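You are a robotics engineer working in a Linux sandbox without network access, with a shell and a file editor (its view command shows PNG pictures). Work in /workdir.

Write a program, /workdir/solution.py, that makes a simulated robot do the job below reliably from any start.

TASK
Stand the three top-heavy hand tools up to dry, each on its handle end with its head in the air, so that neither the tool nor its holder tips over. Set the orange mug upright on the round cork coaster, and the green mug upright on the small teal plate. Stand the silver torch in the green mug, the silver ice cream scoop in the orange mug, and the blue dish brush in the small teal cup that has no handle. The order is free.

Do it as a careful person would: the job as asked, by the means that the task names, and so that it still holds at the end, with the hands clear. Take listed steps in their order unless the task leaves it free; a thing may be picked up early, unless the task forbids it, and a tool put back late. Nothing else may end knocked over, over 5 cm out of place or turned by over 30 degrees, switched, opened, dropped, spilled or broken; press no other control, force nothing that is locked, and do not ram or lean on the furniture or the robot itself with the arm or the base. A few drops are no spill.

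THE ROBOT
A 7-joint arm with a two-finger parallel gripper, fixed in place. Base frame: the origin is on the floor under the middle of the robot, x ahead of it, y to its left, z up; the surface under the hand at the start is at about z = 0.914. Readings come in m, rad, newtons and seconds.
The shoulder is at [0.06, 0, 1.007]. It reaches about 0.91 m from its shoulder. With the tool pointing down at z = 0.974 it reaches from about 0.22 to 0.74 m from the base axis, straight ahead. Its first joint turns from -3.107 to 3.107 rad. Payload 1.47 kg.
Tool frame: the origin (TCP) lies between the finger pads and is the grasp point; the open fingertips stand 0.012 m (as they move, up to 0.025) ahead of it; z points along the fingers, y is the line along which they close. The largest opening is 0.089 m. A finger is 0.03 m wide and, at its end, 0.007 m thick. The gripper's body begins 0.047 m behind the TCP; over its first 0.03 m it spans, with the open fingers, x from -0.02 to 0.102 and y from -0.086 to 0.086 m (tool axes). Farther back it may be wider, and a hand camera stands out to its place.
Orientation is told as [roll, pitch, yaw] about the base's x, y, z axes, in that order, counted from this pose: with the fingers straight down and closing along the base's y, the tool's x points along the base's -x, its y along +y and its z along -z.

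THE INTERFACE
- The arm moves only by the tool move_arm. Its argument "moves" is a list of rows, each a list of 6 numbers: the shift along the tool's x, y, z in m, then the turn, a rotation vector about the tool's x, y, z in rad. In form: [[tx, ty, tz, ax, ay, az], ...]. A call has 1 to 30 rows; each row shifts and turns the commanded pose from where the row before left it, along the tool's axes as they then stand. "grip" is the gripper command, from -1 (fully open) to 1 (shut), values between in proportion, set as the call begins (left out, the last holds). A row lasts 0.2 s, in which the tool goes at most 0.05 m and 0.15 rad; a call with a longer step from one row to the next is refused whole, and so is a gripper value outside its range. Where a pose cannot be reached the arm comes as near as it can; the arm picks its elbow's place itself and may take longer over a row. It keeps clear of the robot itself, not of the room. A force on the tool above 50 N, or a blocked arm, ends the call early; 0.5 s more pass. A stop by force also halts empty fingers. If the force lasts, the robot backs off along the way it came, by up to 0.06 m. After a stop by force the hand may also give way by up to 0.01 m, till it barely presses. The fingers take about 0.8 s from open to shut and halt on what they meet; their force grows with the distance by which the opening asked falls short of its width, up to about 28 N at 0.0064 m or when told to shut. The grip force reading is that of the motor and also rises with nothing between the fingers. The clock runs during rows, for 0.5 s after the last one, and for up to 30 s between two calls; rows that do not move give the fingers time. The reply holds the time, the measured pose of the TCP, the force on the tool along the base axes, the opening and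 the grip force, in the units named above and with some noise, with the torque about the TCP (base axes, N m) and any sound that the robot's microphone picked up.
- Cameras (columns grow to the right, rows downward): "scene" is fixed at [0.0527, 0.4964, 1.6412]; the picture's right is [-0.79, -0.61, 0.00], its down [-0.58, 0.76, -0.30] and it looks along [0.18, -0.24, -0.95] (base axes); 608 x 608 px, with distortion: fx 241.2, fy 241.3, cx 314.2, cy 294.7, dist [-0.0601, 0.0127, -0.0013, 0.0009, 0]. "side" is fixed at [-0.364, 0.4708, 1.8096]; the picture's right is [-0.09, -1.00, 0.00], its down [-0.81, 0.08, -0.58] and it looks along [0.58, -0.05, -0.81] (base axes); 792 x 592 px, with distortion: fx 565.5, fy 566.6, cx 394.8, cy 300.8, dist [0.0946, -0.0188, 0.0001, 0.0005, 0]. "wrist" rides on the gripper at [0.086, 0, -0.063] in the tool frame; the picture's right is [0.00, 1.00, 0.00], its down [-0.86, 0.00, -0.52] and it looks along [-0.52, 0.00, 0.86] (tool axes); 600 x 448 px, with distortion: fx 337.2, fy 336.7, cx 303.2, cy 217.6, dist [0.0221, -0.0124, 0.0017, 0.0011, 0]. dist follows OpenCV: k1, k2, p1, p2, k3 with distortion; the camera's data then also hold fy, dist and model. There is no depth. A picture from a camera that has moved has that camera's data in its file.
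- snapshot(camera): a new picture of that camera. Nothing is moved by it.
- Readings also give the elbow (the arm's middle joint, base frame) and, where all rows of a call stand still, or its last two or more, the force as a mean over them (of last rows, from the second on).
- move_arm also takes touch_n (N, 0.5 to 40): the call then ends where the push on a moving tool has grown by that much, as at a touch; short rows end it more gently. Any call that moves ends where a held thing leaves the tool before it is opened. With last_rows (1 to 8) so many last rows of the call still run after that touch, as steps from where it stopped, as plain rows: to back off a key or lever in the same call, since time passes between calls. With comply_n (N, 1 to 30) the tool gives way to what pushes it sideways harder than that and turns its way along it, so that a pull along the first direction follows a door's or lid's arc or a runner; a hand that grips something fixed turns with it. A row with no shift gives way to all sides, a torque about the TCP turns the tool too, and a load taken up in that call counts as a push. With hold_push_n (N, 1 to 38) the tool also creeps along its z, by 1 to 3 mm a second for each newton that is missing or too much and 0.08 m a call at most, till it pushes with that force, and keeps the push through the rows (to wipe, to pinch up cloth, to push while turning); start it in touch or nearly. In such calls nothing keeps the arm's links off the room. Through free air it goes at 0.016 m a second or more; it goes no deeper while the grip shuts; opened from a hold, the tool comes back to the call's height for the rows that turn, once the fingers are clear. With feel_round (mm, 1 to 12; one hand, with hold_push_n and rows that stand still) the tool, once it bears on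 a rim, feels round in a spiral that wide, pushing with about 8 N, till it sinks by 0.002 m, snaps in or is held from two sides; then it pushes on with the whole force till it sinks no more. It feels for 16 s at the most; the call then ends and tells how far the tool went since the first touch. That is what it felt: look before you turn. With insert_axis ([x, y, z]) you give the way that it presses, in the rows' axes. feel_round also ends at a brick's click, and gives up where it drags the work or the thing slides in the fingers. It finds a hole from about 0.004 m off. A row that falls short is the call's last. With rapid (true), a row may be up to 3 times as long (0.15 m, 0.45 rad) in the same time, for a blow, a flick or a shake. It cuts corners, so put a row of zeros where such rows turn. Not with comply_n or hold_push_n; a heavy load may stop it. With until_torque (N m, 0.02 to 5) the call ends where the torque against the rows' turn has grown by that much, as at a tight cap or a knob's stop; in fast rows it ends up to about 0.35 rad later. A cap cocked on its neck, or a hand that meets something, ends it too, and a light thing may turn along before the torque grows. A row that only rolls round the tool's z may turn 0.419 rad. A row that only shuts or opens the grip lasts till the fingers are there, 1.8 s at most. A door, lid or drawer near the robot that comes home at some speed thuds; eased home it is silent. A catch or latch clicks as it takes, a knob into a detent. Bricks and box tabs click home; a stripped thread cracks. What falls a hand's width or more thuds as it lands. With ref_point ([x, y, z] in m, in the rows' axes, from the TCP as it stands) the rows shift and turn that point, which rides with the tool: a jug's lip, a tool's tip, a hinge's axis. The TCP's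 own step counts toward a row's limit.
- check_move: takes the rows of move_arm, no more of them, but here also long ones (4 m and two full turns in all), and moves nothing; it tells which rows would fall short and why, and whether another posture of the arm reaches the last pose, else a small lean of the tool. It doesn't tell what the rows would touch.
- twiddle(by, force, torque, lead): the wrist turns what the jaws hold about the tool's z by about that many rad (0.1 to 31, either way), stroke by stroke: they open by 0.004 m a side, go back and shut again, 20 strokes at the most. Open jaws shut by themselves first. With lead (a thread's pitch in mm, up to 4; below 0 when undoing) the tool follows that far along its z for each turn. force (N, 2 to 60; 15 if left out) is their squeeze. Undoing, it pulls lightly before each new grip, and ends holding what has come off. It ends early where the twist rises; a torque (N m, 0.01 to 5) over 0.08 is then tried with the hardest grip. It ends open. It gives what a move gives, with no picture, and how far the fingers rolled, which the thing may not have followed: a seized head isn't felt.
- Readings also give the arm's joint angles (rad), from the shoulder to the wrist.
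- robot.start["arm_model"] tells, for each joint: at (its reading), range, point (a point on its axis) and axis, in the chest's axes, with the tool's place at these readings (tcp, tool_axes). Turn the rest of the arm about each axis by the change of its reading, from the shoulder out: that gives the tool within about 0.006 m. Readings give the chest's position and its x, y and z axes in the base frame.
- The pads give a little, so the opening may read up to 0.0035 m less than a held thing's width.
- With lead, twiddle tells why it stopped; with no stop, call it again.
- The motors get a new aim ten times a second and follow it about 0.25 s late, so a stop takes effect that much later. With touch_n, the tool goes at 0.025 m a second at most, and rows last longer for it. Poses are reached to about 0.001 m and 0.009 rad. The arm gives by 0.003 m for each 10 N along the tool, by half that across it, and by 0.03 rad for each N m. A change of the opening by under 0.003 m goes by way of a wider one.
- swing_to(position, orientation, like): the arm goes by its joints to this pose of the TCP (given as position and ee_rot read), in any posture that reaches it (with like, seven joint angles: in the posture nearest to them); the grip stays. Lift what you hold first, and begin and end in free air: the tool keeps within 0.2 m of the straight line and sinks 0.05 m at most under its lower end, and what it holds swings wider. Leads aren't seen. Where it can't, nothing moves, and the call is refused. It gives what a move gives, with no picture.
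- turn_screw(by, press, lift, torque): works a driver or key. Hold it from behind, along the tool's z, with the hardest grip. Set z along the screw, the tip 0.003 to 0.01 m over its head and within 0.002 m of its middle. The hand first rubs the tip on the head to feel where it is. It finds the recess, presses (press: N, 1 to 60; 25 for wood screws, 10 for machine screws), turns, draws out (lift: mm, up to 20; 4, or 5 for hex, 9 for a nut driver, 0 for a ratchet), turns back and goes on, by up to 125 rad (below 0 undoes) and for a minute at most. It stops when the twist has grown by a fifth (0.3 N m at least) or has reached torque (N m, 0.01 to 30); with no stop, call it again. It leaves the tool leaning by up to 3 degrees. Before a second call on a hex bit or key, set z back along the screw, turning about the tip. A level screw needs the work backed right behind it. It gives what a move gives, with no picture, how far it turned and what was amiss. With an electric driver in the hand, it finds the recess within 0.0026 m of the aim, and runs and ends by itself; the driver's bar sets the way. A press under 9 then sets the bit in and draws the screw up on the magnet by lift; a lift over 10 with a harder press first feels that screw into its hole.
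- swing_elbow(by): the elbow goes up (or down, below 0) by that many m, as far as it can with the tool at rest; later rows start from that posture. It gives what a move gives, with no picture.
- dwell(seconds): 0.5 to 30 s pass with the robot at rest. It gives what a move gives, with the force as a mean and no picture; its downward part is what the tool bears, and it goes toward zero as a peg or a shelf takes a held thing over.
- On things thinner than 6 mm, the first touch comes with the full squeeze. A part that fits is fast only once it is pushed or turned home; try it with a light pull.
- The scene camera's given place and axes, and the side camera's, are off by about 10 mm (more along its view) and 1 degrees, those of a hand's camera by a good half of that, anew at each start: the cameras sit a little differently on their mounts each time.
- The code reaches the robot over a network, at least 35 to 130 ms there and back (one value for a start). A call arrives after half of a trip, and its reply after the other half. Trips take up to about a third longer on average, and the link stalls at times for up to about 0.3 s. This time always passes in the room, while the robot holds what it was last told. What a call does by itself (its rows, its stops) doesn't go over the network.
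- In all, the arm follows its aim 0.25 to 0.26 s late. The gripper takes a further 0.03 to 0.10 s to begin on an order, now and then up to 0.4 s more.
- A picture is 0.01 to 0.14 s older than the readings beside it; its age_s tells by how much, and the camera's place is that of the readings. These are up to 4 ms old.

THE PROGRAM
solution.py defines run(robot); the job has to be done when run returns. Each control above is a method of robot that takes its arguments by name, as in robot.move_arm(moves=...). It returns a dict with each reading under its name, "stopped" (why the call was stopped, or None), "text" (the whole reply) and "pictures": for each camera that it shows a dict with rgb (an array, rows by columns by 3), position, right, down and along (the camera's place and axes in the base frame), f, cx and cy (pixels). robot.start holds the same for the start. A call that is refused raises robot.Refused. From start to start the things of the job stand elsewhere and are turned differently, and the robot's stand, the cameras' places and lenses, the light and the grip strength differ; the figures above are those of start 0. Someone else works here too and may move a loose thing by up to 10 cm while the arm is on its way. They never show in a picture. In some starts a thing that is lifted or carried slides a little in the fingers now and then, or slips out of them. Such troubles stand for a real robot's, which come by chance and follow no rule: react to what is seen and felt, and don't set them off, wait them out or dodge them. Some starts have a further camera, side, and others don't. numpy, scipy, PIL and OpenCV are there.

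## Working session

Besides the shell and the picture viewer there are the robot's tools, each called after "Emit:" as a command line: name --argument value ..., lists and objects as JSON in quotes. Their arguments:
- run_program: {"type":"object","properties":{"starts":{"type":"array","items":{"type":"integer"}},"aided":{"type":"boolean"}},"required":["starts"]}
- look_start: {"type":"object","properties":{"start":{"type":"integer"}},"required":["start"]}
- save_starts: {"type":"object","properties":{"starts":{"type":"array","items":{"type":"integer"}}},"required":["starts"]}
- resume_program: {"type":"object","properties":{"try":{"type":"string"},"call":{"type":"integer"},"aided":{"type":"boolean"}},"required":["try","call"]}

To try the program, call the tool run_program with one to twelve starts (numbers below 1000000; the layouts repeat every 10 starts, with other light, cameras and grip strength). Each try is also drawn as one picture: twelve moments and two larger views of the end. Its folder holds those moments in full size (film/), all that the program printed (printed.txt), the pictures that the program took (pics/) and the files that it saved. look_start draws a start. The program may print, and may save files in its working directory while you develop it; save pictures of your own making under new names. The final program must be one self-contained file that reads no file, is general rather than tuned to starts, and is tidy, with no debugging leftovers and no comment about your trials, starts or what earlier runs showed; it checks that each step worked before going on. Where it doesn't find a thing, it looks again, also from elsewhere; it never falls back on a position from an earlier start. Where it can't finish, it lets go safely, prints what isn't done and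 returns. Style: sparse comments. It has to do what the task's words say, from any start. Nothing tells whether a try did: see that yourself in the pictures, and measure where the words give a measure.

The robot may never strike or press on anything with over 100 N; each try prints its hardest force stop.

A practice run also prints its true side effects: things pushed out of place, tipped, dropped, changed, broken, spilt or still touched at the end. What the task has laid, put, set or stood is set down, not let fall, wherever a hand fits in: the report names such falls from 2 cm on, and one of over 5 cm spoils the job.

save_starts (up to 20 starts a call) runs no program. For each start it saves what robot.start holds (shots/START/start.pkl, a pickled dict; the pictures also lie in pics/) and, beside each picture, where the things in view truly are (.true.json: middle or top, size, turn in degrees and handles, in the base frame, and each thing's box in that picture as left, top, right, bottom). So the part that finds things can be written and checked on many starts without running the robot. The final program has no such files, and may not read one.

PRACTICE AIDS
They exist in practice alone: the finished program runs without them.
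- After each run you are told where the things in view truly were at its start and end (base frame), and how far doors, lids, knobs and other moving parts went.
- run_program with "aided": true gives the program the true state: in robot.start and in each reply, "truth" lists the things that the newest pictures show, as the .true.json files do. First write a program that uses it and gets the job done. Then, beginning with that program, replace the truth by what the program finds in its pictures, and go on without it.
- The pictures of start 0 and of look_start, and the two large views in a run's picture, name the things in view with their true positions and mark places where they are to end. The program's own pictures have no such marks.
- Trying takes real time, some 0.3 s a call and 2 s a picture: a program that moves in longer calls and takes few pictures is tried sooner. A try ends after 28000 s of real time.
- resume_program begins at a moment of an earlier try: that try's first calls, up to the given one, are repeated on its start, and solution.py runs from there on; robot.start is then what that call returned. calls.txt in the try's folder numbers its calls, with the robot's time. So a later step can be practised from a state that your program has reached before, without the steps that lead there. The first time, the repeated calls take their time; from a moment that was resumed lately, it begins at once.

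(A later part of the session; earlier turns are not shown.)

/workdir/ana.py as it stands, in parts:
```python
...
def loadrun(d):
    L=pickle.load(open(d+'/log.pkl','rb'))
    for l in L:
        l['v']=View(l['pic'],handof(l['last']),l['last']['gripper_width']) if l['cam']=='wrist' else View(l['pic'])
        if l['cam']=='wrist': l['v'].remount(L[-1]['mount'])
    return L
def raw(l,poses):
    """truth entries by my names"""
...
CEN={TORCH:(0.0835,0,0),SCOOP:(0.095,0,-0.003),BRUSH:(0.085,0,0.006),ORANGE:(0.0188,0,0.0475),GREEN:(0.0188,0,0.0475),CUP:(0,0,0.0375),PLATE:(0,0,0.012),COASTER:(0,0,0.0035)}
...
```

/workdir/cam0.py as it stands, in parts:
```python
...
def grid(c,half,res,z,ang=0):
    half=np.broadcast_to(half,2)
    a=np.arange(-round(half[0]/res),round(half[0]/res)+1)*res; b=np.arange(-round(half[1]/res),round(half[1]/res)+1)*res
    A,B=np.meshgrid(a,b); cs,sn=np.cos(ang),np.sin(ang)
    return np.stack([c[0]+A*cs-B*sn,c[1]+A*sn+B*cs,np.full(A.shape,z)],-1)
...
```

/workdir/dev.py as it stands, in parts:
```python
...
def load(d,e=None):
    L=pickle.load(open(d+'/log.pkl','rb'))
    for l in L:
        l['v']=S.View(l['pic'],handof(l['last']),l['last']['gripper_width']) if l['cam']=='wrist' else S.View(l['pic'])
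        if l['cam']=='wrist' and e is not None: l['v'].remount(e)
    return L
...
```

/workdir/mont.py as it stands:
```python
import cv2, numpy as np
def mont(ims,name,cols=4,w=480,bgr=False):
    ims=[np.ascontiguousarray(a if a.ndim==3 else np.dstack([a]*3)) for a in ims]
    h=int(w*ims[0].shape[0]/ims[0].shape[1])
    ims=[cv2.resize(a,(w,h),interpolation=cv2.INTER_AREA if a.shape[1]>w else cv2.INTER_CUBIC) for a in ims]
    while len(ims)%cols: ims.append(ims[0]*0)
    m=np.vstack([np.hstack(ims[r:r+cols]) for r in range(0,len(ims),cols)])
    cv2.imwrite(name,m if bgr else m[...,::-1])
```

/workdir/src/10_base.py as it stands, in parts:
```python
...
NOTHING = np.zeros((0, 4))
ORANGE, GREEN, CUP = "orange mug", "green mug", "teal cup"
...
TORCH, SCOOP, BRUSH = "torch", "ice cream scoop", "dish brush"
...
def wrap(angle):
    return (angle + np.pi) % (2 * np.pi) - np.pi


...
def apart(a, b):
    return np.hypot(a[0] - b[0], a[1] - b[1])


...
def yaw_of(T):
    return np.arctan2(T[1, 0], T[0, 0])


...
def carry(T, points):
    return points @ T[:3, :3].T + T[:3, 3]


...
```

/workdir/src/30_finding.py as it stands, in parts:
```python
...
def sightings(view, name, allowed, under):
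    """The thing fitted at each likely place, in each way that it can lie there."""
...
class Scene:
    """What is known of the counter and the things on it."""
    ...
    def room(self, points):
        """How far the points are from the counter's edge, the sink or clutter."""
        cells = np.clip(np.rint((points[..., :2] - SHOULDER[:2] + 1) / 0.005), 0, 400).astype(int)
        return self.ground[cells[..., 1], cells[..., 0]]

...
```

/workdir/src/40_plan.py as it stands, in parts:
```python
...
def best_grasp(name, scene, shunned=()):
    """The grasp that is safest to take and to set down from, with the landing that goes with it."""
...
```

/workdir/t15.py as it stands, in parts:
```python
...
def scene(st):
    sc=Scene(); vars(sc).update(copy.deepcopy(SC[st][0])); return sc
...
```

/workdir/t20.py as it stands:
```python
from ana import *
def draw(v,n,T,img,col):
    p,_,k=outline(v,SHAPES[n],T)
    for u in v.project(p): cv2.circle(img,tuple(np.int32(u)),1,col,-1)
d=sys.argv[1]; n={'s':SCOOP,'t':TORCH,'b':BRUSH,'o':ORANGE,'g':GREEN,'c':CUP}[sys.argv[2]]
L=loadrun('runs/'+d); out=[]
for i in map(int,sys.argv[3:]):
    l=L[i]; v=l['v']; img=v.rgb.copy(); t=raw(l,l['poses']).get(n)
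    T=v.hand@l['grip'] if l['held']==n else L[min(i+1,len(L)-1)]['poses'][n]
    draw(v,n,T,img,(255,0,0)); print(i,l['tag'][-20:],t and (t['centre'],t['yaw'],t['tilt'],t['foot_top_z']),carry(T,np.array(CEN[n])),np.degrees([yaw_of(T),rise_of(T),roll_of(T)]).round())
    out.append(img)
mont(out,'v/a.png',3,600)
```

View /workdir/v/a.png

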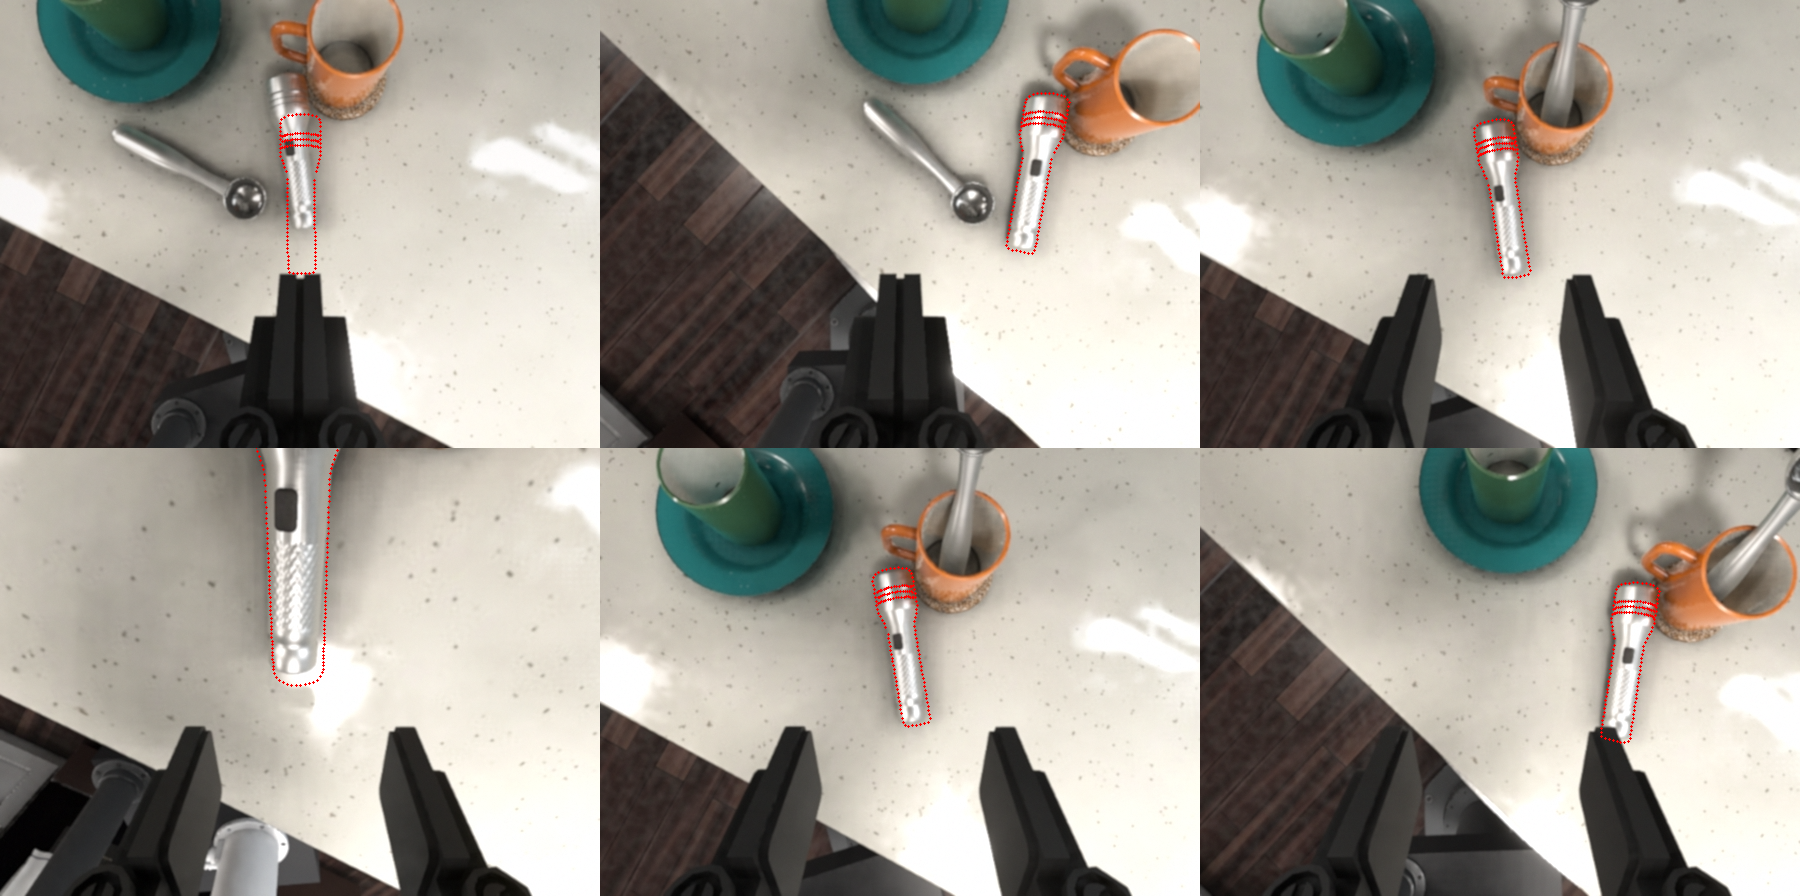

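```bash
cd /workdir; python ana.py 015_start58 015_start59 | grep -v "row 1$" | uniq | cut -c1-170 | grep -v "NOT SEEN"; python t20.py 015_start58 t 45 46 47; cp v/a.png v/b.png; python t20.py 015_start59 t 38 39 40; python -c "
import cv2,numpy as np
cv2.imwrite('v/a.png',np.vstack([cv2.imread('v/b.png'),cv2.imread('v/a.png')]))"
```

```text
== runs/015_start58
  14 pick held green  err(hand) [ 1. -1.  2.] tilt 5 0 w 0.0108
  15 deliver>seek held green  err(hand) [ 2. -1.  2.] tilt 5 0 w 0.0108
  20 recover MOVED orange [ 0.017 -0.088  0.   ] yaw -2.0 tilt 0 since 19
  45 recover MOVED ice cr [0.    0.001 0.   ] yaw -1.0 tilt 8 since 44
   DROP green mug 15 [0.3186, 0.5461, 1.0518] 0.7
   TROUBLE the green mug slipped out transfer>deliver>seek>travel>check_hold
   TROUBLE the fingers missed the orange mug transfer>pick
   DROP orange mug 5 [0.4371, 0.4495, 1.0413] 0.7
   TROUBLE injected drop transfer>deliver>seek>travel
   DROP torch 28 [0.1434, 0.5059, 1.12] 1.04
   TROUBLE the torch slipped out transfer>deliver>seek>travel>check_hold
   TROUBLE the torch is not where it seemed transfer>pick>approach
   TROUBLE the torch is not where it seemed transfer>pick>approach
   TROUBLE the torch is not where it seemed transfer>pick>approach
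   TROUBLE the torch is not where it seemed transfer>pick>approach
   TROUBLE the torch is not where it seemed transfer>pick>approach
   TROUBLE the torch is not where it seemed transfer>pick>approach
   TROUBLE the ice cream scoop is not where it seemed transfer>pick>approach
   touch ['2', '35', '0', ' -4'] min elbow 1.1686 pics 153 clock 925.4 ['END cpu 256'] min in_hand 0.57
   end orang 4/0, green 4/0, dish  21/58, ice c 266/8 BAD, torch 188/108 BAD
== runs/015_start59
  37 recover MOVED ice cr [-0.001  0.     0.   ] yaw 0.0 tilt 8 since 36
  107 transfer>pick MOVED torch [-0.006  0.003  0.005] yaw -13.0 tilt 56 since 106
  107 pick held ice cr err(hand) [ 5.  1. 13.] tilt 19 177 w 0.0267
  108 recover>park>set_down>let_go MOVED torch [ 0.052 -0.081 -0.021] yaw -153.0 tilt 108 since 107
  115 pick held ice cr err(hand) [ 1. -0. -1.] tilt 16 2 w 0.019
   DROP green mug 12 [0.6754, 0.2549, 1.0346] 0.7
   TROUBLE injected drop transfer>deliver>seek>travel
   DROP torch 25 [0.4399, 0.2833, 1.0303] 0.53
   TROUBLE the torch slipped out transfer>deliver>seek>travel>check_hold
   TROUBLE the torch is not where it seemed transfer>pick>approach
   TROUBLE the torch is not where it seemed transfer>pick>approach
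   TROUBLE the torch is not where it seemed transfer>pick>approach
   TROUBLE the torch is not where it seemed transfer>pick>approach
   TROUBLE the torch is not where it seemed transfer>pick>approach
   TROUBLE the torch is not where it seemed transfer>pick>approach
   TROUBLE the ice cream scoop needs another hold transfer>deliver>landing
   DROP ice cream scoop 8 [0.5143, 0.0719, 0.9799] 0.08
   TROUBLE the ice cream scoop slipped out transfer>deliver>seek>travel>check_hold
   touch ['33', '1', '-0', ' -2', 'c 33', 'c -2'] min elbow 1.2181 pics 131 clock 706.7 ['END cpu 166'] min in_hand 0.58
   end orang 2/0, green 2/0, dish  22/57, ice c 24/54, torch 362/108 BAD
45 recover ([0.176, 0.629, 0.945], 146.0, 108, [0.907, 0.983]) [0.138 0.476 0.936] [80.  0.  0.]
46 find>seek ([0.176, 0.629, 0.945], 146.0, 108, [0.907, 0.983]) [0.173 0.625 0.949] [141. -12.   0.]
47 transfer>find>seek ([0.176, 0.629, 0.945], 146.0, 108, [0.907, 0.983]) [0.173 0.626 0.949] [142. -12.   0.]
38 find>seek ([0.421, 0.262, 0.947], 18.0, 37, [0.904, 0.989]) [0.394 0.263 0.936] [24.  0.  0.]
39 find>seek ([0.421, 0.262, 0.947], 18.0, 37, [0.904, 0.989]) [0.425 0.261 0.936] [14.  0.  0.]
40 transfer>find>seek ([0.421, 0.262, 0.947], 18.0, 37, [0.904, 0.989]) [0.417 0.261 0.936] [17.  0.  0.]
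```

View /workdir/v/a.png

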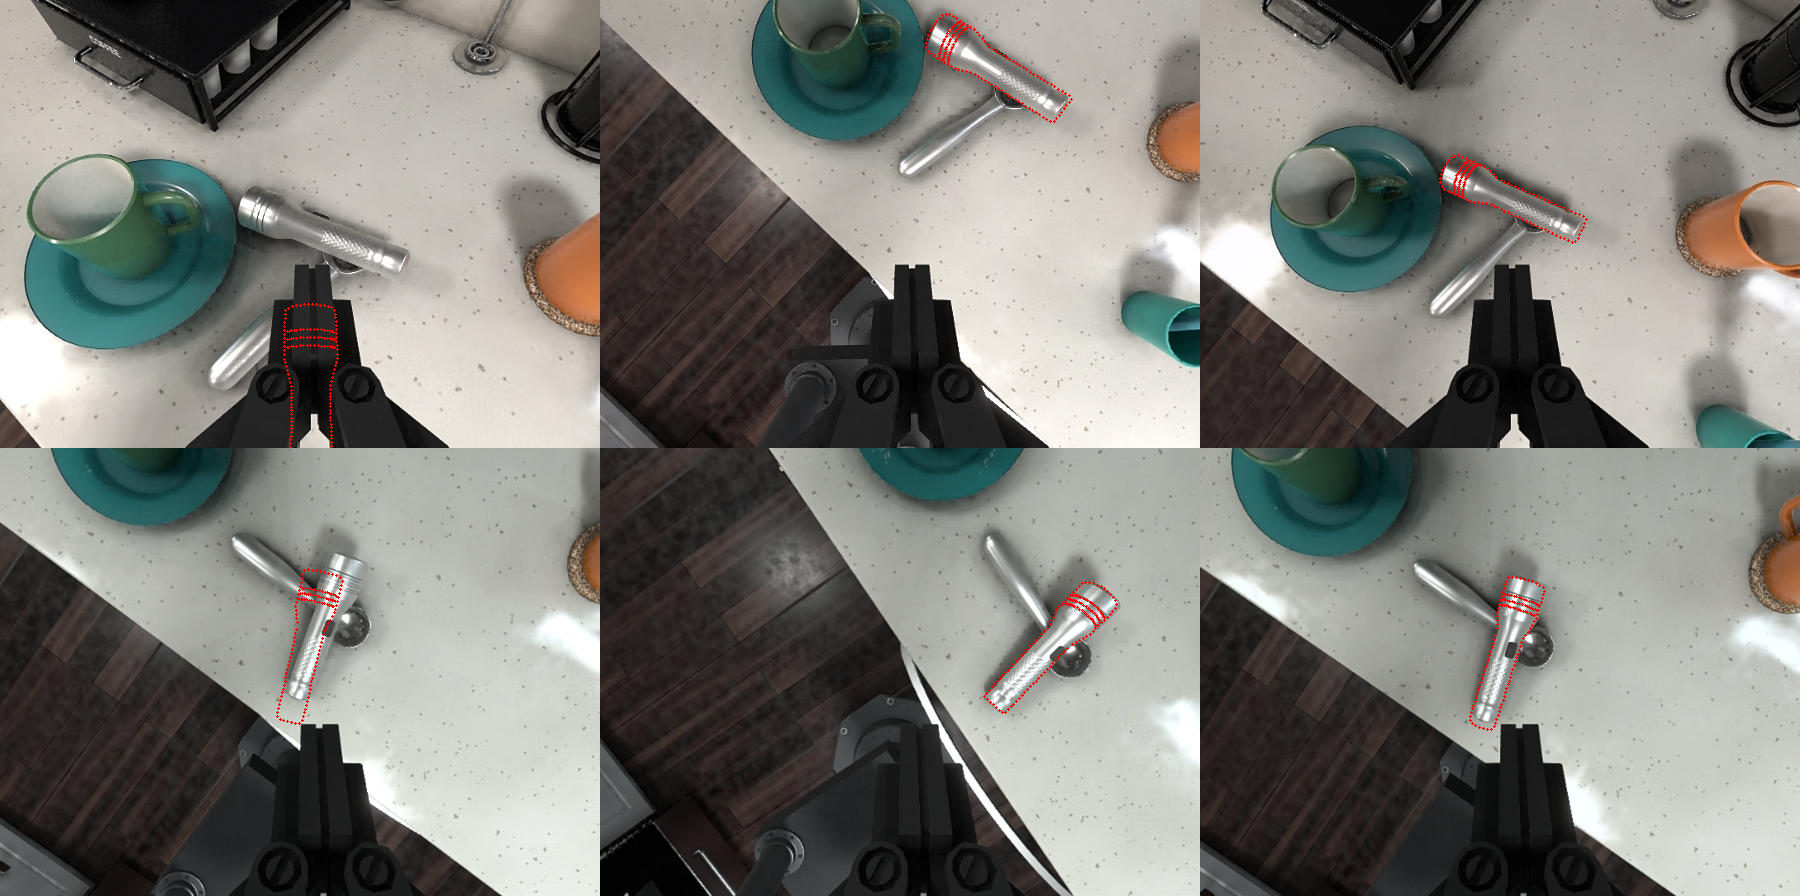

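```bash
cd /workdir; python t20.py 015_start58 t 48 49 50; cp v/a.png v/b.png; python t20.py 015_start59 t 41 42 43; python -c "
import cv2,numpy as np
cv2.imwrite('v/a.png',np.vstack([cv2.imread('v/b.png'),cv2.imread('v/a.png')]))"; cat dev.py
```

```text
48 ansfer>pick>approach ([0.176, 0.629, 0.945], 146.0, 108, [0.907, 0.983]) [0.173 0.626 0.949] [142. -12.   0.]
49 k>approach>find>seek ([0.176, 0.629, 0.945], 146.0, 108, [0.907, 0.983]) [0.173 0.626 0.949] [142. -12.   0.]
50 ansfer>pick>approach ([0.176, 0.629, 0.945], 146.0, 108, [0.907, 0.983]) [0.173 0.626 0.949] [142. -12.   0.]
41 ansfer>pick>approach ([0.421, 0.262, 0.947], 18.0, 37, [0.904, 0.989]) [0.417 0.261 0.936] [17.  0.  0.]
42 k>approach>find>seek ([0.421, 0.262, 0.947], 18.0, 37, [0.904, 0.989]) [0.417 0.261 0.936] [18.  0.  0.]
43 ansfer>pick>approach ([0.421, 0.262, 0.947], 18.0, 37, [0.904, 0.989]) [0.417 0.261 0.936] [18.  0.  0.]
import glob, pickle, types, sys, time, numpy as np, cv2
from mont import mont
def build(extra=''):
    return ''.join(open(f).read() for f in sorted(glob.glob('/workdir/src/*.py')))
S=types.ModuleType('S'); sys.modules['S']=S; exec(compile(build(),'S','exec'),S.__dict__)
def handof(last):
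    T=np.eye(4); T[:3,:3]=S.Rotation.from_euler('xyz',last['ee_rot']).as_matrix()@S.FINGERS_DOWN; T[:3,3]=last['position']; return T
def load(d,e=None):
    L=pickle.load(open(d+'/log.pkl','rb'))
    for l in L:
        l['v']=S.View(l['pic'],handof(l['last']),l['last']['gripper_width']) if l['cam']=='wrist' else S.View(l['pic'])
        if l['cam']=='wrist' and e is not None: l['v'].remount(e)
    return L
NM={'cork coaster':S.COASTER,'side plate':S.PLATE,'torch':S.TORCH,'dish brush':S.BRUSH,'ice cream scoop':S.SCOOP,'brush cup':S.CUP}
def truth(T):
    out={}; m=0
    for t in T:
        if t['name']=='brush cup' and 'top' in t: out[S.CUP]=S.frame(np.r_[t['top'][:2],t['top'][2]-0.004]); continue
        if 'centre' not in t or 'size' not in t: continue
        c=np.array(t['centre']); y=np.radians(t['yaw']); h=S.toward(y)
        if t['name']=='mug':
            out[S.MUGS[m]]=S.frame(np.r_[(c-0.0188*h)[:2],t['foot_top_z'][0]],y); m+=1
        elif t['name'] in NM and t['name']!='brush cup':
            n=NM[t['name']]
            if n in S.TOOLS:
                z,r=S.SHAPES[n].rest; out[n]=S.frame(np.r_[(c-h*t['size'][0]/2)[:2],t['foot_top_z'][0]+z],y,r)
            else: out[n]=S.frame(np.r_[c[:2],t['foot_top_z'][0]])
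    return out
```

View /workdir/v/a.png

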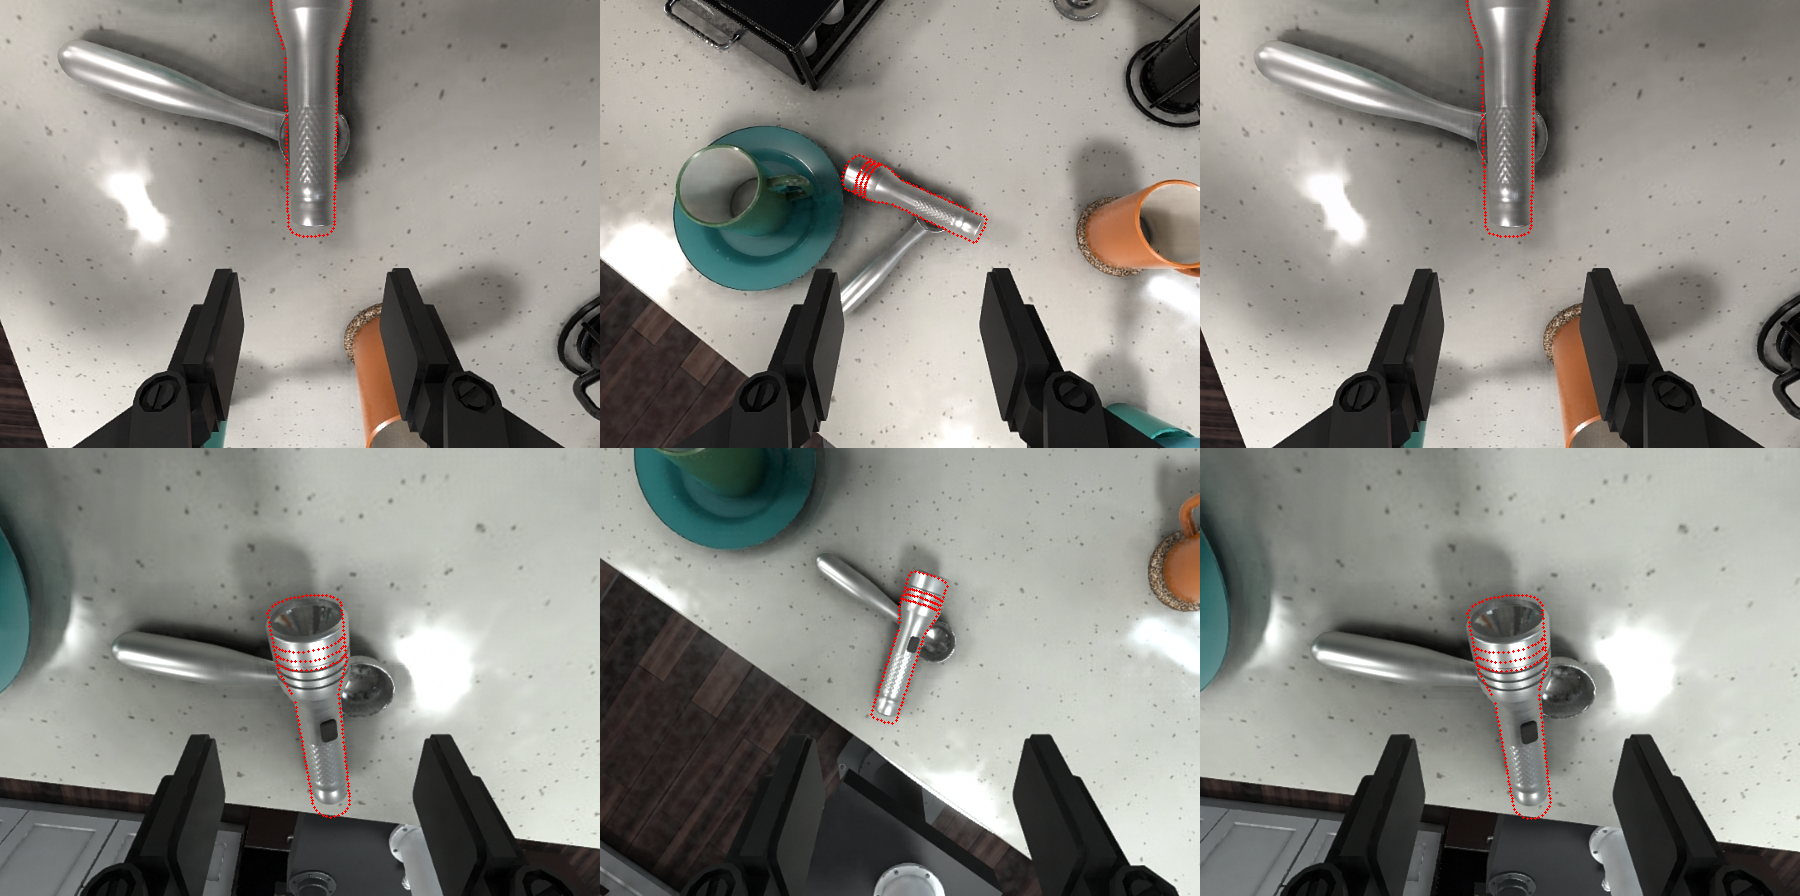

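```bash
cd /workdir; ls runs | tr '\n' ' '; cat > t25.py <<'E'
from ana import *
part=int(sys.argv[1]); out=[]
ds=[d for d in sorted(glob.glob('runs/01[0-9]*')) if glob.glob(d+'/scene.pkl')]
for d in ds[part::2]:
    L=loadrun(d); sc=Scene(); vars(sc).update(pickle.load(open(d+'/scene.pkl','rb')))
    seen=set()
    for i,l in enumerate(L[:75]):
        if l['held'] or not l['truth'] or l['cam']!='wrist' or l['tag'].endswith(('pick','let_go')): continue
        key=tuple(np.round(l['last']['position'],2))
        if key in seen: continue
        seen.add(key)
        R=raw(l,l['poses']); v=l['v']
        for n in (TORCH,SCOOP):
            t=R.get(n)
            for s in sightings(v,n,lambda p: sc.room(p)>0,NOTHING):
                c=carry(s.pose,np.array(CEN[n]))
                if sc.room(c)<=0.012: continue
                if t is None: kind='none'
                elif t['centre'][2]>0.975: kind='standing' if apart(c,t['centre'])<0.15 else 'false'
                else:
                    dy=abs(wrap(yaw_of(s.pose)-np.radians(t['yaw']))); dd=apart(c,t['centre'])
                    kind='true' if dd<0.008 and dy<0.1 else 'near' if dd<0.06 else 'false'
                out.append((d,i,l['tag'],n,kind,s.match,s.seen,*s.edges,s.pose))
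    pickle.dump(out,open(f'C{part}.pkl','wb'))
E
(OMP_NUM_THREADS=1 timeout 560 python t25.py 0 & OMP_NUM_THREADS=1 timeout 560 python t25.py 1; wait); python -c "
import pickle
o=pickle.load(open('/workdir/C0.pkl','rb'))+pickle.load(open('/workdir/C1.pkl','rb')); print(len(o),len({x[0] for x in o}))"
```

```text
002_start0 003_start0 003_start1 003_start2 003_start3 003_start4 003_start5 003_start6 003_start7 003_start8 003_start9 004_start0 005_start1 006_start2 006_start3 006_start4 006_start5 007_start10 007_start11 007_start12 007_start13 007_start6 007_start7 007_start8 007_start9 008_start12 009_start20 009_start21 010_start12 010_start22 010_start23 010_start24 010_start25 010_start26 010_start27 010_start28 010_start29 010_start7 011_start29 012_start29 013_start31 013_start33 013_start34 013_start36 013_start38 013_start39 014_start40 014_start41 014_start42 014_start43 014_start44 014_start45 014_start46 014_start47 015_start50 015_start51 015_start52 015_start53 015_start55 015_start56 015_start58 015_start59 7584 27
```

```bash
cd /workdir; cat > t26.py <<'E'
import pickle,numpy as np,collections
import matplotlib; matplotlib.use('Agg'); import matplotlib.pyplot as plt
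o=pickle.load(open('C0.pkl','rb'))+pickle.load(open('C1.pkl','rb'))
f,ax=plt.subplots(1,3,figsize=(18,6))
for a,n,k,flt in ((ax[0],'torch',9,lambda x:True),(ax[1],'ice cream scoop',8,lambda x:x[10][2,2]>0),(ax[2],'ice cream scoop',5,lambda x:x[10][2,2]<0)):
    for kind,c in (('true','g'),('near','b'),('standing','c'),('false','r'),('none','m')):
        p=np.array([(x[7],x[k]) for x in o if x[3]==n and x[4]==kind and x[6]>0.6 and flt(x)]).reshape(-1,2)
        a.scatter(*p.T,s=6,c=c,label=f'{kind} {len(p)}')
    a.legend(); a.grid(); a.set_title(n)
plt.tight_layout(); plt.savefig('v/a.png',dpi=90)
E
python t26.py
```

```text
Traceback (most recent call last):
  File "/workdir/t26.py", line 2, in <module>
    import matplotlib; matplotlib.use('Agg'); import matplotlib.pyplot as plt
    ^^^^^^^^^^^^^^^^^
ModuleNotFoundError: No module named 'matplotlib'
```

```bash
cd /workdir; cat > t26.py <<'E'
import pickle,numpy as np,cv2
o=pickle.load(open('C0.pkl','rb'))+pickle.load(open('C1.pkl','rb'))
ims=[]
for n,k,flt in (('torch',9,lambda x:True),('ice cream scoop',8,lambda x:x[10][2,2]>0),('ice cream scoop',5,lambda x:x[10][2,2]<0)):
    im=np.full((600,600,3),255,np.uint8)
    for g in range(1,10): cv2.line(im,(g*60,0),(g*60,600),(220,)*3); cv2.line(im,(0,g*60),(600,g*60),(220,)*3)
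    for j,(kind,c) in enumerate((('true',(0,160,0)),('near',(255,0,0)),('standing',(200,200,0)),('false',(0,0,255)),('none',(255,0,255)))):
        p=np.array([(x[7],x[k]) for x in o if x[3]==n and x[4]==kind and x[6]>0.6 and flt(x)]).reshape(-1,2)
        for a,b in p: cv2.circle(im,(int(a*600),int(600-b*600)),2,c,-1)
        cv2.putText(im,f'{kind} {len(p)}',(5,15+15*j),0,0.5,c)
    ims.append(im)
cv2.imwrite('v/a.png',np.hstack(ims))
E
python t26.py
```

```text
(no output)
```

View /workdir/v/a.png

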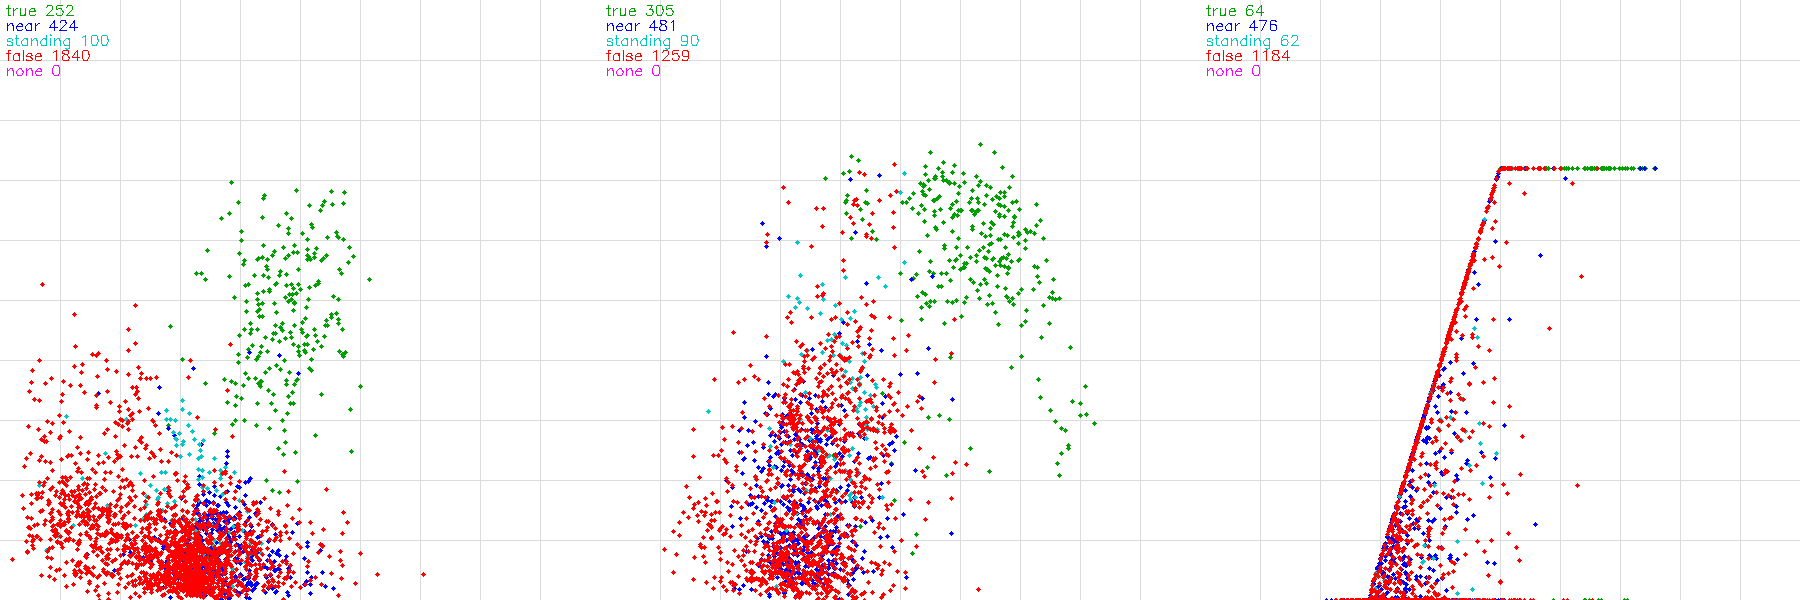

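```bash
cd /workdir; python ana.py 015_start56 015_start55 | grep -v "row 1$" | uniq | cut -c1-170 | grep -v "NOT SEEN"; grep -n "spot \|pic \|TROUB" runs/015_start56/log.txt | sed -n 28,62p | cut -c1-150; ls runs/015_start56
```

```text
== runs/015_start56
  10 recover MOVED teal c [-0.01   0.017  0.   ] yaw 6.0 tilt 0 since 9
  37 recover MOVED orange [0.099 0.012 0.   ] yaw 1.0 tilt 0 since 36
   DROP green mug 9 [0.5296, 0.4883, 1.1085] 0.7
   TROUBLE the green mug slipped out transfer>deliver>seek>travel>check_hold
   TROUBLE the green mug is not to be seen find
   TROUBLE the green mug is not to be seen find
   TROUBLE the fingers missed the orange mug transfer>pick
   DROP orange mug 5 [0.4023, 0.3511, 1.0357] 0.71
   TROUBLE injected drop transfer>deliver>seek>travel
   TROUBLE the dish brush needs another hold transfer>deliver>landing
   DROP ice cream scoop 20 [0.2487, 0.4636, 1.0087] 0.3
   TROUBLE the ice cream scoop slipped out transfer>deliver>seek>travel>check_hold
   touch ['23', '0', ' -0', ' -0', ' -0', ' 0', ' -0', ' 0', ' -0', 'c -1'] min elbow 1.1638 pics 109 clock 593.0 ['END cpu 115'] min in_hand 0.62
   end orang 3/0, green 654/89 BAD, dish  385/0 BAD, ice c 25/53, torch 642/0 BAD
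== runs/015_start55
  17 recover MOVED orange [-0.167  0.021  0.01 ] yaw -258.0 tilt 89 since 16
  17 recover MOVED ice cr [-0.011  0.005  0.   ] yaw -4.0 tilt 13 since 16
  44 pick held orange err(hand) [ -59. -161.  -18.] tilt 89 0 w 0.0134
  45 deliver>seek held orange err(hand) [ -82. -107.  -29.] tilt 89 1 w 0.0134
  58 recover MOVED ice cr [-0.001 -0.001  0.   ] yaw 0.0 tilt 7 since 57
  64 recover MOVED green  [-0.009 -0.004  0.   ] yaw -2.0 tilt 89 since 63
  64 recover MOVED ice cr [-0.005 -0.004  0.   ] yaw 5.0 tilt 7 since 63
   DROP orange mug 5 [0.3657, 0.4845, 1.0345] 0.7
   TROUBLE the orange mug slipped out transfer>deliver>seek>travel>check_hold
   DROP green mug 14 [0.2536, 0.4563, 1.1255] 0.7
   TROUBLE the green mug slipped out transfer>deliver>seek>travel>check_hold
   TROUBLE the green mug is not to be seen find
   TROUBLE the green mug is not to be seen find
   TROUBLE the fingers met something on their way to the ice cream scoop transfer>pick
   TROUBLE the ice cream scoop is not where it seemed transfer>pick>approach
   TROUBLE the ice cream scoop is not where it seemed transfer>pick>approach
   TROUBLE the ice cream scoop is not where it seemed transfer>pick>approach
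   TROUBLE the ice cream scoop is not where it seemed transfer>pick>approach
   touch ['-0', ' 1'] min elbow 1.2368 pics 109 clock 808.6 ['END cpu 136'] min in_hand 0.59
   end orang 2/0, green 145/89 BAD, dish  22/58, ice c 318/7 BAD, torch 133/0 BAD
56:39 pic 15 find>tour>visit
58:41 pic 16 find>tour>visit
60:43 pic 17 find>tour>visit
62:45 pic 18 find>tour>visit
64:47 pic 19 find>tour>visit
66:49 pic 20 find>tour>visit
68:51 pic 21 find>tour>visit
70:TROUBLE the green mug is not to be seen find
71:52 pic 22 recover
73:54 pic 23 find>seek
76:56 pic 24 find>seek
79:58 pic 25 find>seek
82:60 pic 26 find>seek
86:63 pic 27 find>tour>visit
88:65 pic 28 find>tour>visit
90:67 pic 29 find>tour>visit
92:69 pic 30 find>tour>visit
94:71 pic 31 find>tour>visit
96:73 pic 32 find>tour>visit
98:75 pic 33 find>tour>visit
100:TROUBLE the green mug is not to be seen find
101:76 pic 34 recover
103:78 pic 35 transfer>find>seek
104:   spot orange mug 1.00 [0.395 0.352 0.914] [99.  0.  0.]
107:81 pic 36 transfer>pick>approach
108:   spot orange mug 0.73 [0.395 0.352 0.914] [102.   0.   0.]
113:TROUBLE the fingers missed the orange mug transfer>pick
115:87 pic 37 recover
117:89 pic 38 transfer>find>seek
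118:   spot orange mug 1.00 [0.495 0.364 0.914] [102.   0.   0.]
121:92 pic 39 transfer>pick>approach
122:   spot orange mug 0.59 [0.494 0.364 0.914] [102.   0.   0.]
127:97 pic 40 transfer>pick
130:TROUBLE injected drop transfer>deliver>seek>travel
137:104 pic 41 recover>park>set_down>let_go
calls.txt
film
film.png
log.pkl
log.txt
pics
printed.txt
scene.pkl
solution.py
```

```bash
cd /workdir; grep -n "spot \|pic \|TROUB\|in_hand" runs/015_start56/log.txt | sed -n 72,110p | cut -c1-150; python t20.py 015_start56 b 9 10 11 49 51 55
```

```text
156:   spot cork coaster 0.99 [0.347 0.573 0.914] [0. 0. 0.]
163:125 pic 48 transfer>deliver>set_down>let_go
165:127 pic 49 transfer>find>seek
166:   spot orange mug 0.95 [0.348 0.572 0.921] [126.   0.   0.]
168:129 pic 50 transfer>find>seek
169:   spot dish brush 1.00 [0.475 0.191 0.921] [-71.   0.   0.]
173:133 pic 51 transfer>pick>approach
174:   spot dish brush 0.98 [0.474 0.19  0.921] [-71.   0.   0.]
179:138 pic 52 transfer>pick
180:TROUBLE the dish brush needs another hold transfer>deliver>landing
188:145 pic 53 recover>park>set_down>let_go
190:147 pic 54 recover
192:149 pic 55 find>seek
193:   spot dish brush 1.00 [0.475 0.188 0.921] [25.  0.  0.]
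195:151 pic 56 transfer>find>seek
196:   spot dish brush 1.00 [0.475 0.188 0.921] [25.  0.  0.]
199:154 pic 57 transfer>pick>approach
200:   spot dish brush 0.99 [0.475 0.188 0.921] [25.  0.  0.]
205:159 pic 58 transfer>pick
206:TROUBLE the dish brush needs another hold transfer>deliver>landing
213:165 pic 59 recover>park>set_down>let_go
215:167 pic 60 recover
217:169 pic 61 find>seek
218:   spot dish brush 1.00 [0.476 0.188 0.921] [24.  0.  0.]
220:171 pic 62 transfer>find>seek
221:   spot dish brush 1.00 [0.475 0.188 0.921] [24.  0.  0.]
224:174 pic 63 transfer>pick>approach
225:   spot dish brush 1.00 [0.476 0.188 0.921] [24.  0.  0.]
230:179 pic 64 transfer>pick
231:TROUBLE the dish brush needs another hold transfer>deliver>landing
238:185 pic 65 recover>park>set_down>let_go
240:187 pic 66 recover
242:189 pic 67 find>seek
243:   spot dish brush 1.00 [0.476 0.186 0.921] [24.  0. -0.]
245:191 pic 68 transfer>find>seek
246:   spot dish brush 0.99 [0.476 0.186 0.921] [24.  0. -0.]
249:194 pic 69 transfer>pick>approach
250:   spot dish brush 0.99 [0.476 0.186 0.921] [24.  0. -0.]
255:199 pic 70 transfer>pick
9 transfer>pick ([0.472, 0.195, 0.928], -71.0, 0, [0.914, 0.943]) [0.473 0.195 0.927] [-71.   0.   0.]
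10 recover ([0.472, 0.195, 0.928], -71.0, 0, [0.914, 0.943]) [0.473 0.195 0.927] [-71.   0.   0.]
11 find>seek ([0.472, 0.195, 0.928], -71.0, 0, [0.914, 0.943]) [0.473 0.195 0.927] [-71.   0.   0.]
49 transfer>find>seek ([0.472, 0.195, 0.928], -71.0, 0, [0.914, 0.943]) [0.473 0.195 0.927] [-71.   0.   0.]
51 ansfer>pick>approach ([0.472, 0.195, 0.928], -71.0, 0, [0.914, 0.943]) [0.473 0.195 0.927] [-71.   0.   0.]
55 find>seek ([0.47, 0.187, 0.928], 25.0, 0, [0.914, 0.943]) [0.471 0.186 0.927] [25.  0.  0.]
```

View /workdir/v/a.png

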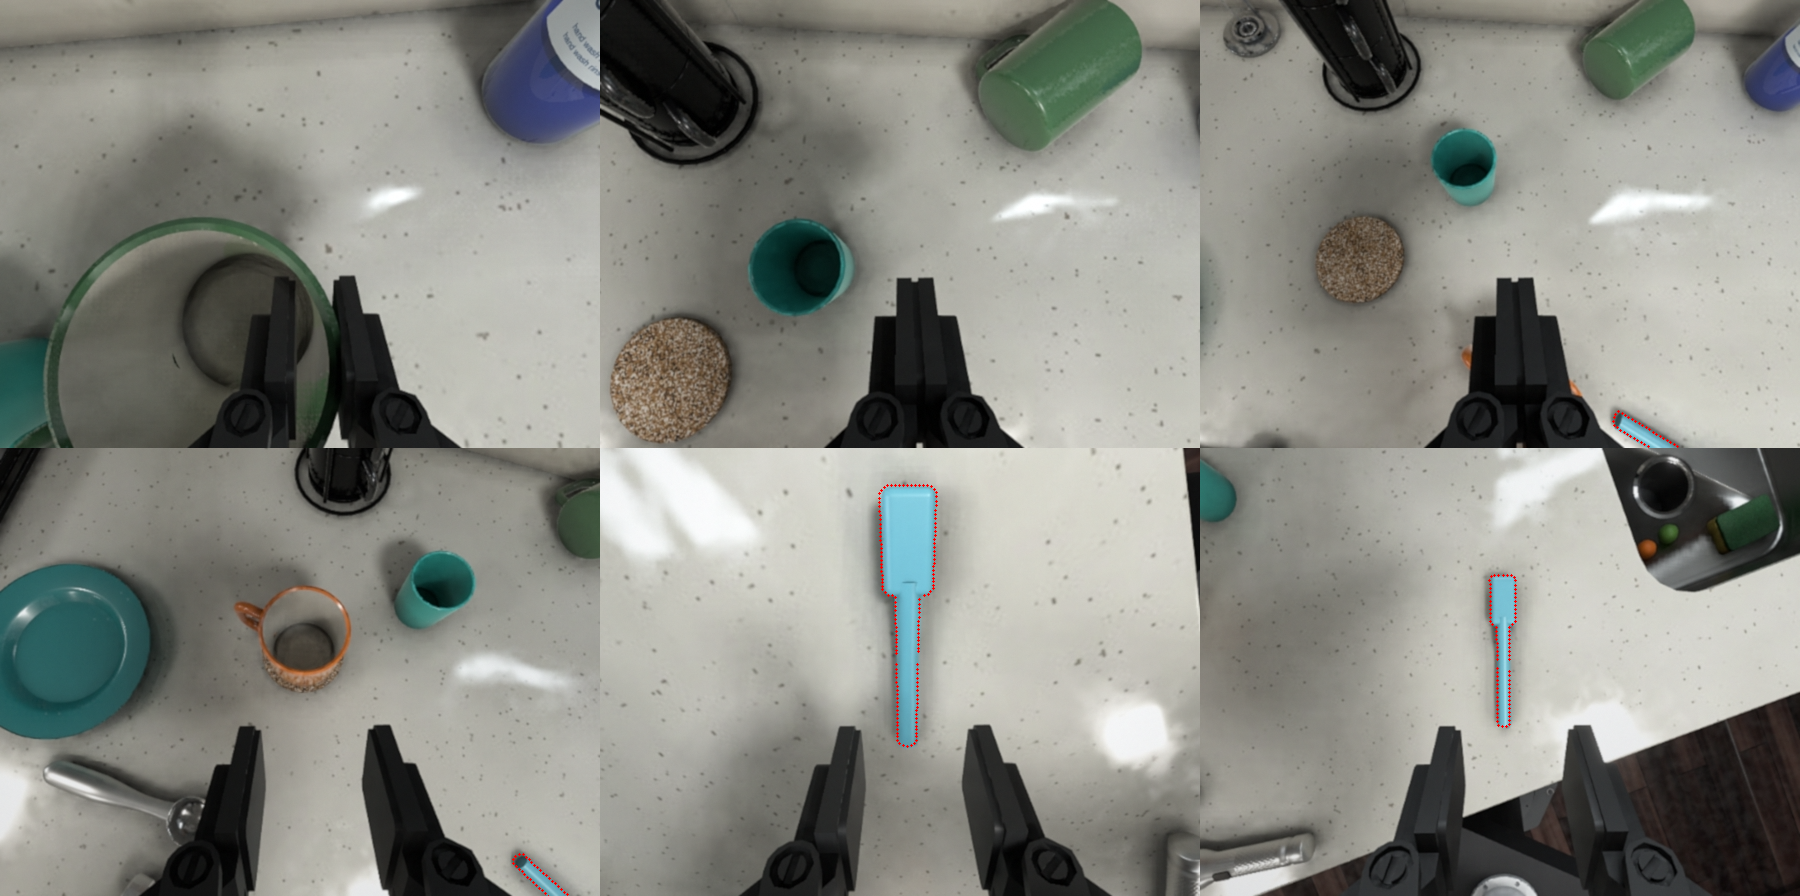

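```bash
cd /workdir; cat t15.py; python - <<'E'
from ana import *
d='runs/015_start56'
sc=Scene(); vars(sc).update(pickle.load(open(d+'/scene.pkl','rb'))); L=pickle.load(open(d+'/log.pkl','rb'))
sc.poses=L[56]['poses']; print({n:T[:3,3] for n,T in sc.poses.items()})
print(best_grasp(BRUSH,sc)[0].cost); del sc.poses[GREEN]; print(best_grasp(BRUSH,sc)[0].cost)
E
grep -H "slipped\|left the\|STOP.*lef" runs/00[4-9]*/log.txt runs/01[0-3]*/log.txt | grep -v TROUBLE | cut -c1-175 | head -30
```

```text
# offline planner dry run
from ana import *
SC={**pickle.load(open('SC0.pkl','rb')),**pickle.load(open('SC1.pkl','rb'))}
def scene(st):
    sc=Scene(); vars(sc).update(copy.deepcopy(SC[st][0])); return sc
COL=dict(orange=(255,128,0),green=(0,160,0),teal=(0,160,160),cork=(160,120,60),metal=(120,120,120),brush=(80,170,255))
def px(p): return (int((1-(p[1]-SHOULDER[1]))*300),int((1-(p[0]-SHOULDER[0]))*300))
def drawscene(sc):
    g=cv2.resize(np.where(sc.ground>0,255,200).astype(np.uint8).T[::-1,::-1],(600,600)); im=np.dstack([g]*3).copy()
    for c in sc.clutter: cv2.circle(im,px(c),3,(150,150,150),-1)
    for n,T in sc.poses.items():
        for c in carry_spheres(T,SHAPES[n].spheres): cv2.circle(im,px(c),int(c[3]*300),COL[SHAPES[n].colour],-1)
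    cv2.circle(im,px(SHOULDER),5,(255,0,0),-1); return im
if __name__=='__main__':
  ims=[]
  for st in range(1,11):
    sc=scene(st); im=drawscene(sc); t=time.time(); order=best_order(list(GOAL),sc); print(st,f'order {time.time()-t:.1f}s',end=' ')
    for n in order:
        t=time.time(); g,end=best_grasp(n,sc); c=cylindrical(g.hand); grip=squared_up(n,sc.poses[n],g.hand); H=end.over@np.linalg.inv(grip); t1=time.time()
        cargo=carry_spheres(grip,SHAPES[n].spheres)
        cost,way=best_route(shifted(g.hand,0.035*UP),H,np.vstack([hand_spheres(g.width),cargo]),cargo,Obstacles(sc,n))
        low=[carry_spheres(h,cargo) for h in way]
        print(f'\n    {n[:5]} {g.cost-end.cost:.1f}+{end.cost:.1f} d{c[3]:.1f} t{c[4]:.2f} o{g.opening*1000:.0f} T{cylindrical(H)[3]:.1f} route {cost:.1f} st {sway(np.array(way)).max():.1f} n{len(way)} t {t1-t:.1f} {time.time()-t1:.1f} h',' '.join(f'{100*((l[:,2]-l[:,3]).min()-TOP):.0f}' for l in low[::2]),end='')
        cv2.polylines(im,[np.array([px(l[:,:3].mean(0)) for l in low])],False,tuple(int(0.7*x) for x in COL[SHAPES[n].colour]),1)
        sc.poses[n]=end.rest
    print(); ims.append(im[20:380,40:520] )
  mont(ims,'v/a.png',cols=4,w=480)
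{'orange mug': array([0.348, 0.572, 0.921]), 'green mug': array([0.506, 0.514, 0.914]), 'teal cup': array([0.497, 0.561, 0.914]), 'cork coaster': array([0.347, 0.573, 0.914]), 'teal plate': array([0.11 , 0.697, 0.914]), 'torch': array([0.179, 0.298, 0.936]), 'ice cream scoop': array([0.05 , 0.583, 0.926]), 'dish brush': array([0.393, 0.15 , 0.921])}
36.0
0.0
runs/005_start1/log.txt:76 147.5 move_arm transfer>deliver>seek>travel 25 {} [0.4319, 0.4568, 0.9853] w 0.0001 F [0.9, 0.4, 0.5] el 1.2535 J [0.6, 0.4, 0.4, 1.4, -0.3, 1.3, -1
runs/005_start1/log.txt:112 215.0 move_arm transfer>pick 4 {} [0.1591, 0.4038, 0.9846] w 0.0 F [0.3, -0.2, 0.3] el 1.2908 J [0.3, -0.4, 0.9, 2.2, 0.5, 1.1, 1.7] STOP stopped i
runs/007_start10/log.txt:31 78.1 move_arm transfer>deliver>seek>travel 30 {} [0.3409, 0.6327, 1.0652] w 0.0 F [-0.8, 0.9, 1.0] el 1.2797 J [1.1, 0.2, 0.1, 1.9, -0.1, 0.0, 0.1]
runs/007_start10/log.txt:162 293.4 move_arm transfer>pick 4 {} [0.2076, 0.4077, 0.9858] w 0.0002 F [0.0, 1.1, 0.3] el 1.2992 J [0.2, -0.3, 0.9, 2.2, 0.4, 1.1, 1.7] STOP stoppe
runs/007_start11/log.txt:102 190.3 move_arm transfer>deliver>seek>travel 25 {} [0.4851, 0.4205, 1.0609] w 0.0001 F [-0.3, -0.2, -0.2] el 1.2838 J [1.2, 0.2, -0.6, 1.7, 0.5, 1.
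runs/007_start11/log.txt:116 211.9 move_arm transfer>deliver>seek>travel 30 {} [0.4405, 0.4174, 1.007] w 0.0 F [0.8, -0.4, 1.1] el 1.2718 J [1.2, 0.3, -0.5, 1.6, 0.2, 1.3, -1.
runs/007_start12/log.txt:76 151.2 move_arm transfer>deliver>seek>travel 30 {} [0.4436, -0.089, 1.0268] w 0.0001 F [-0.3, -1.3, 0.1] el 1.2966 J [0.1, -0.4, -0.4, 2.2, 0.0, 1.2
runs/007_start12/log.txt:114 232.1 move_arm transfer>deliver>seek>travel 30 {} [0.5118, -0.0987, 1.0875] w 0.0002 F [0.5, 1.0, 0.2] el 1.2714 J [-1.2, -0.6, 0.7, 2.3, 1.0, 1.0
runs/007_start12/log.txt:190 392.0 move_arm transfer>deliver>seek>travel 17 {} [0.5287, -0.117, 1.0745] w 0.0002 F [0.8, 0.6, 1.4] el 1.3001 J [-0.5, -0.4, 0.2, 2.3, 0.3, 0.7,
runs/007_start7/log.txt:50 113.9 move_arm transfer>pick 4 {} [0.1517, 0.4367, 0.9857] w 0.0001 F [0.0, 0.9, -0.5] el 1.3009 J [2.1, 0.0, -0.8, 2.0, 0.1, 1.3, 0.5] STOP stopped
runs/007_start7/log.txt:135 242.3 move_arm transfer>deliver>seek>travel 26 {} [0.2289, 0.4693, 1.103] w 0.0 F [3.1, -1.5, 1.5] el 1.3017 J [1.3, -0.3, 0.1, 2.1, -0.6, 0.9, 1.2
runs/010_start26/log.txt:72 160.2 cpu1.5 move_ transfer>deliver>seek>travel 30 {} [0.5107, 0.2091, 0.9957] w 0.0 F [-0.7, -0.3, -0.4] el 1.2897 J [0.4, 0.2, -0.0, 1.8, 0.1, 1.
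runs/013_start36/log.txt:76 171.0 cpu1.1 move_ transfer>deliver>travel 12 {} [0.5133, 0.492, 1.152] w 0.0 F [-0.1, 0.1, 0.2] el 1.2919 J [0.5, 0.1, 0.4, 2.1, 0.3, -0.4, -0.3] 
runs/013_start38/log.txt:72 168.9 cpu1.2 move_ transfer>deliver>seek>travel 27 {} [0.3586, 0.2042, 1.1498] w 0.0 F [-1.0, -1.1, -0.3] el 1.1773 J [0.7, -1.1, -0.1, 2.9, -0.2, 
```

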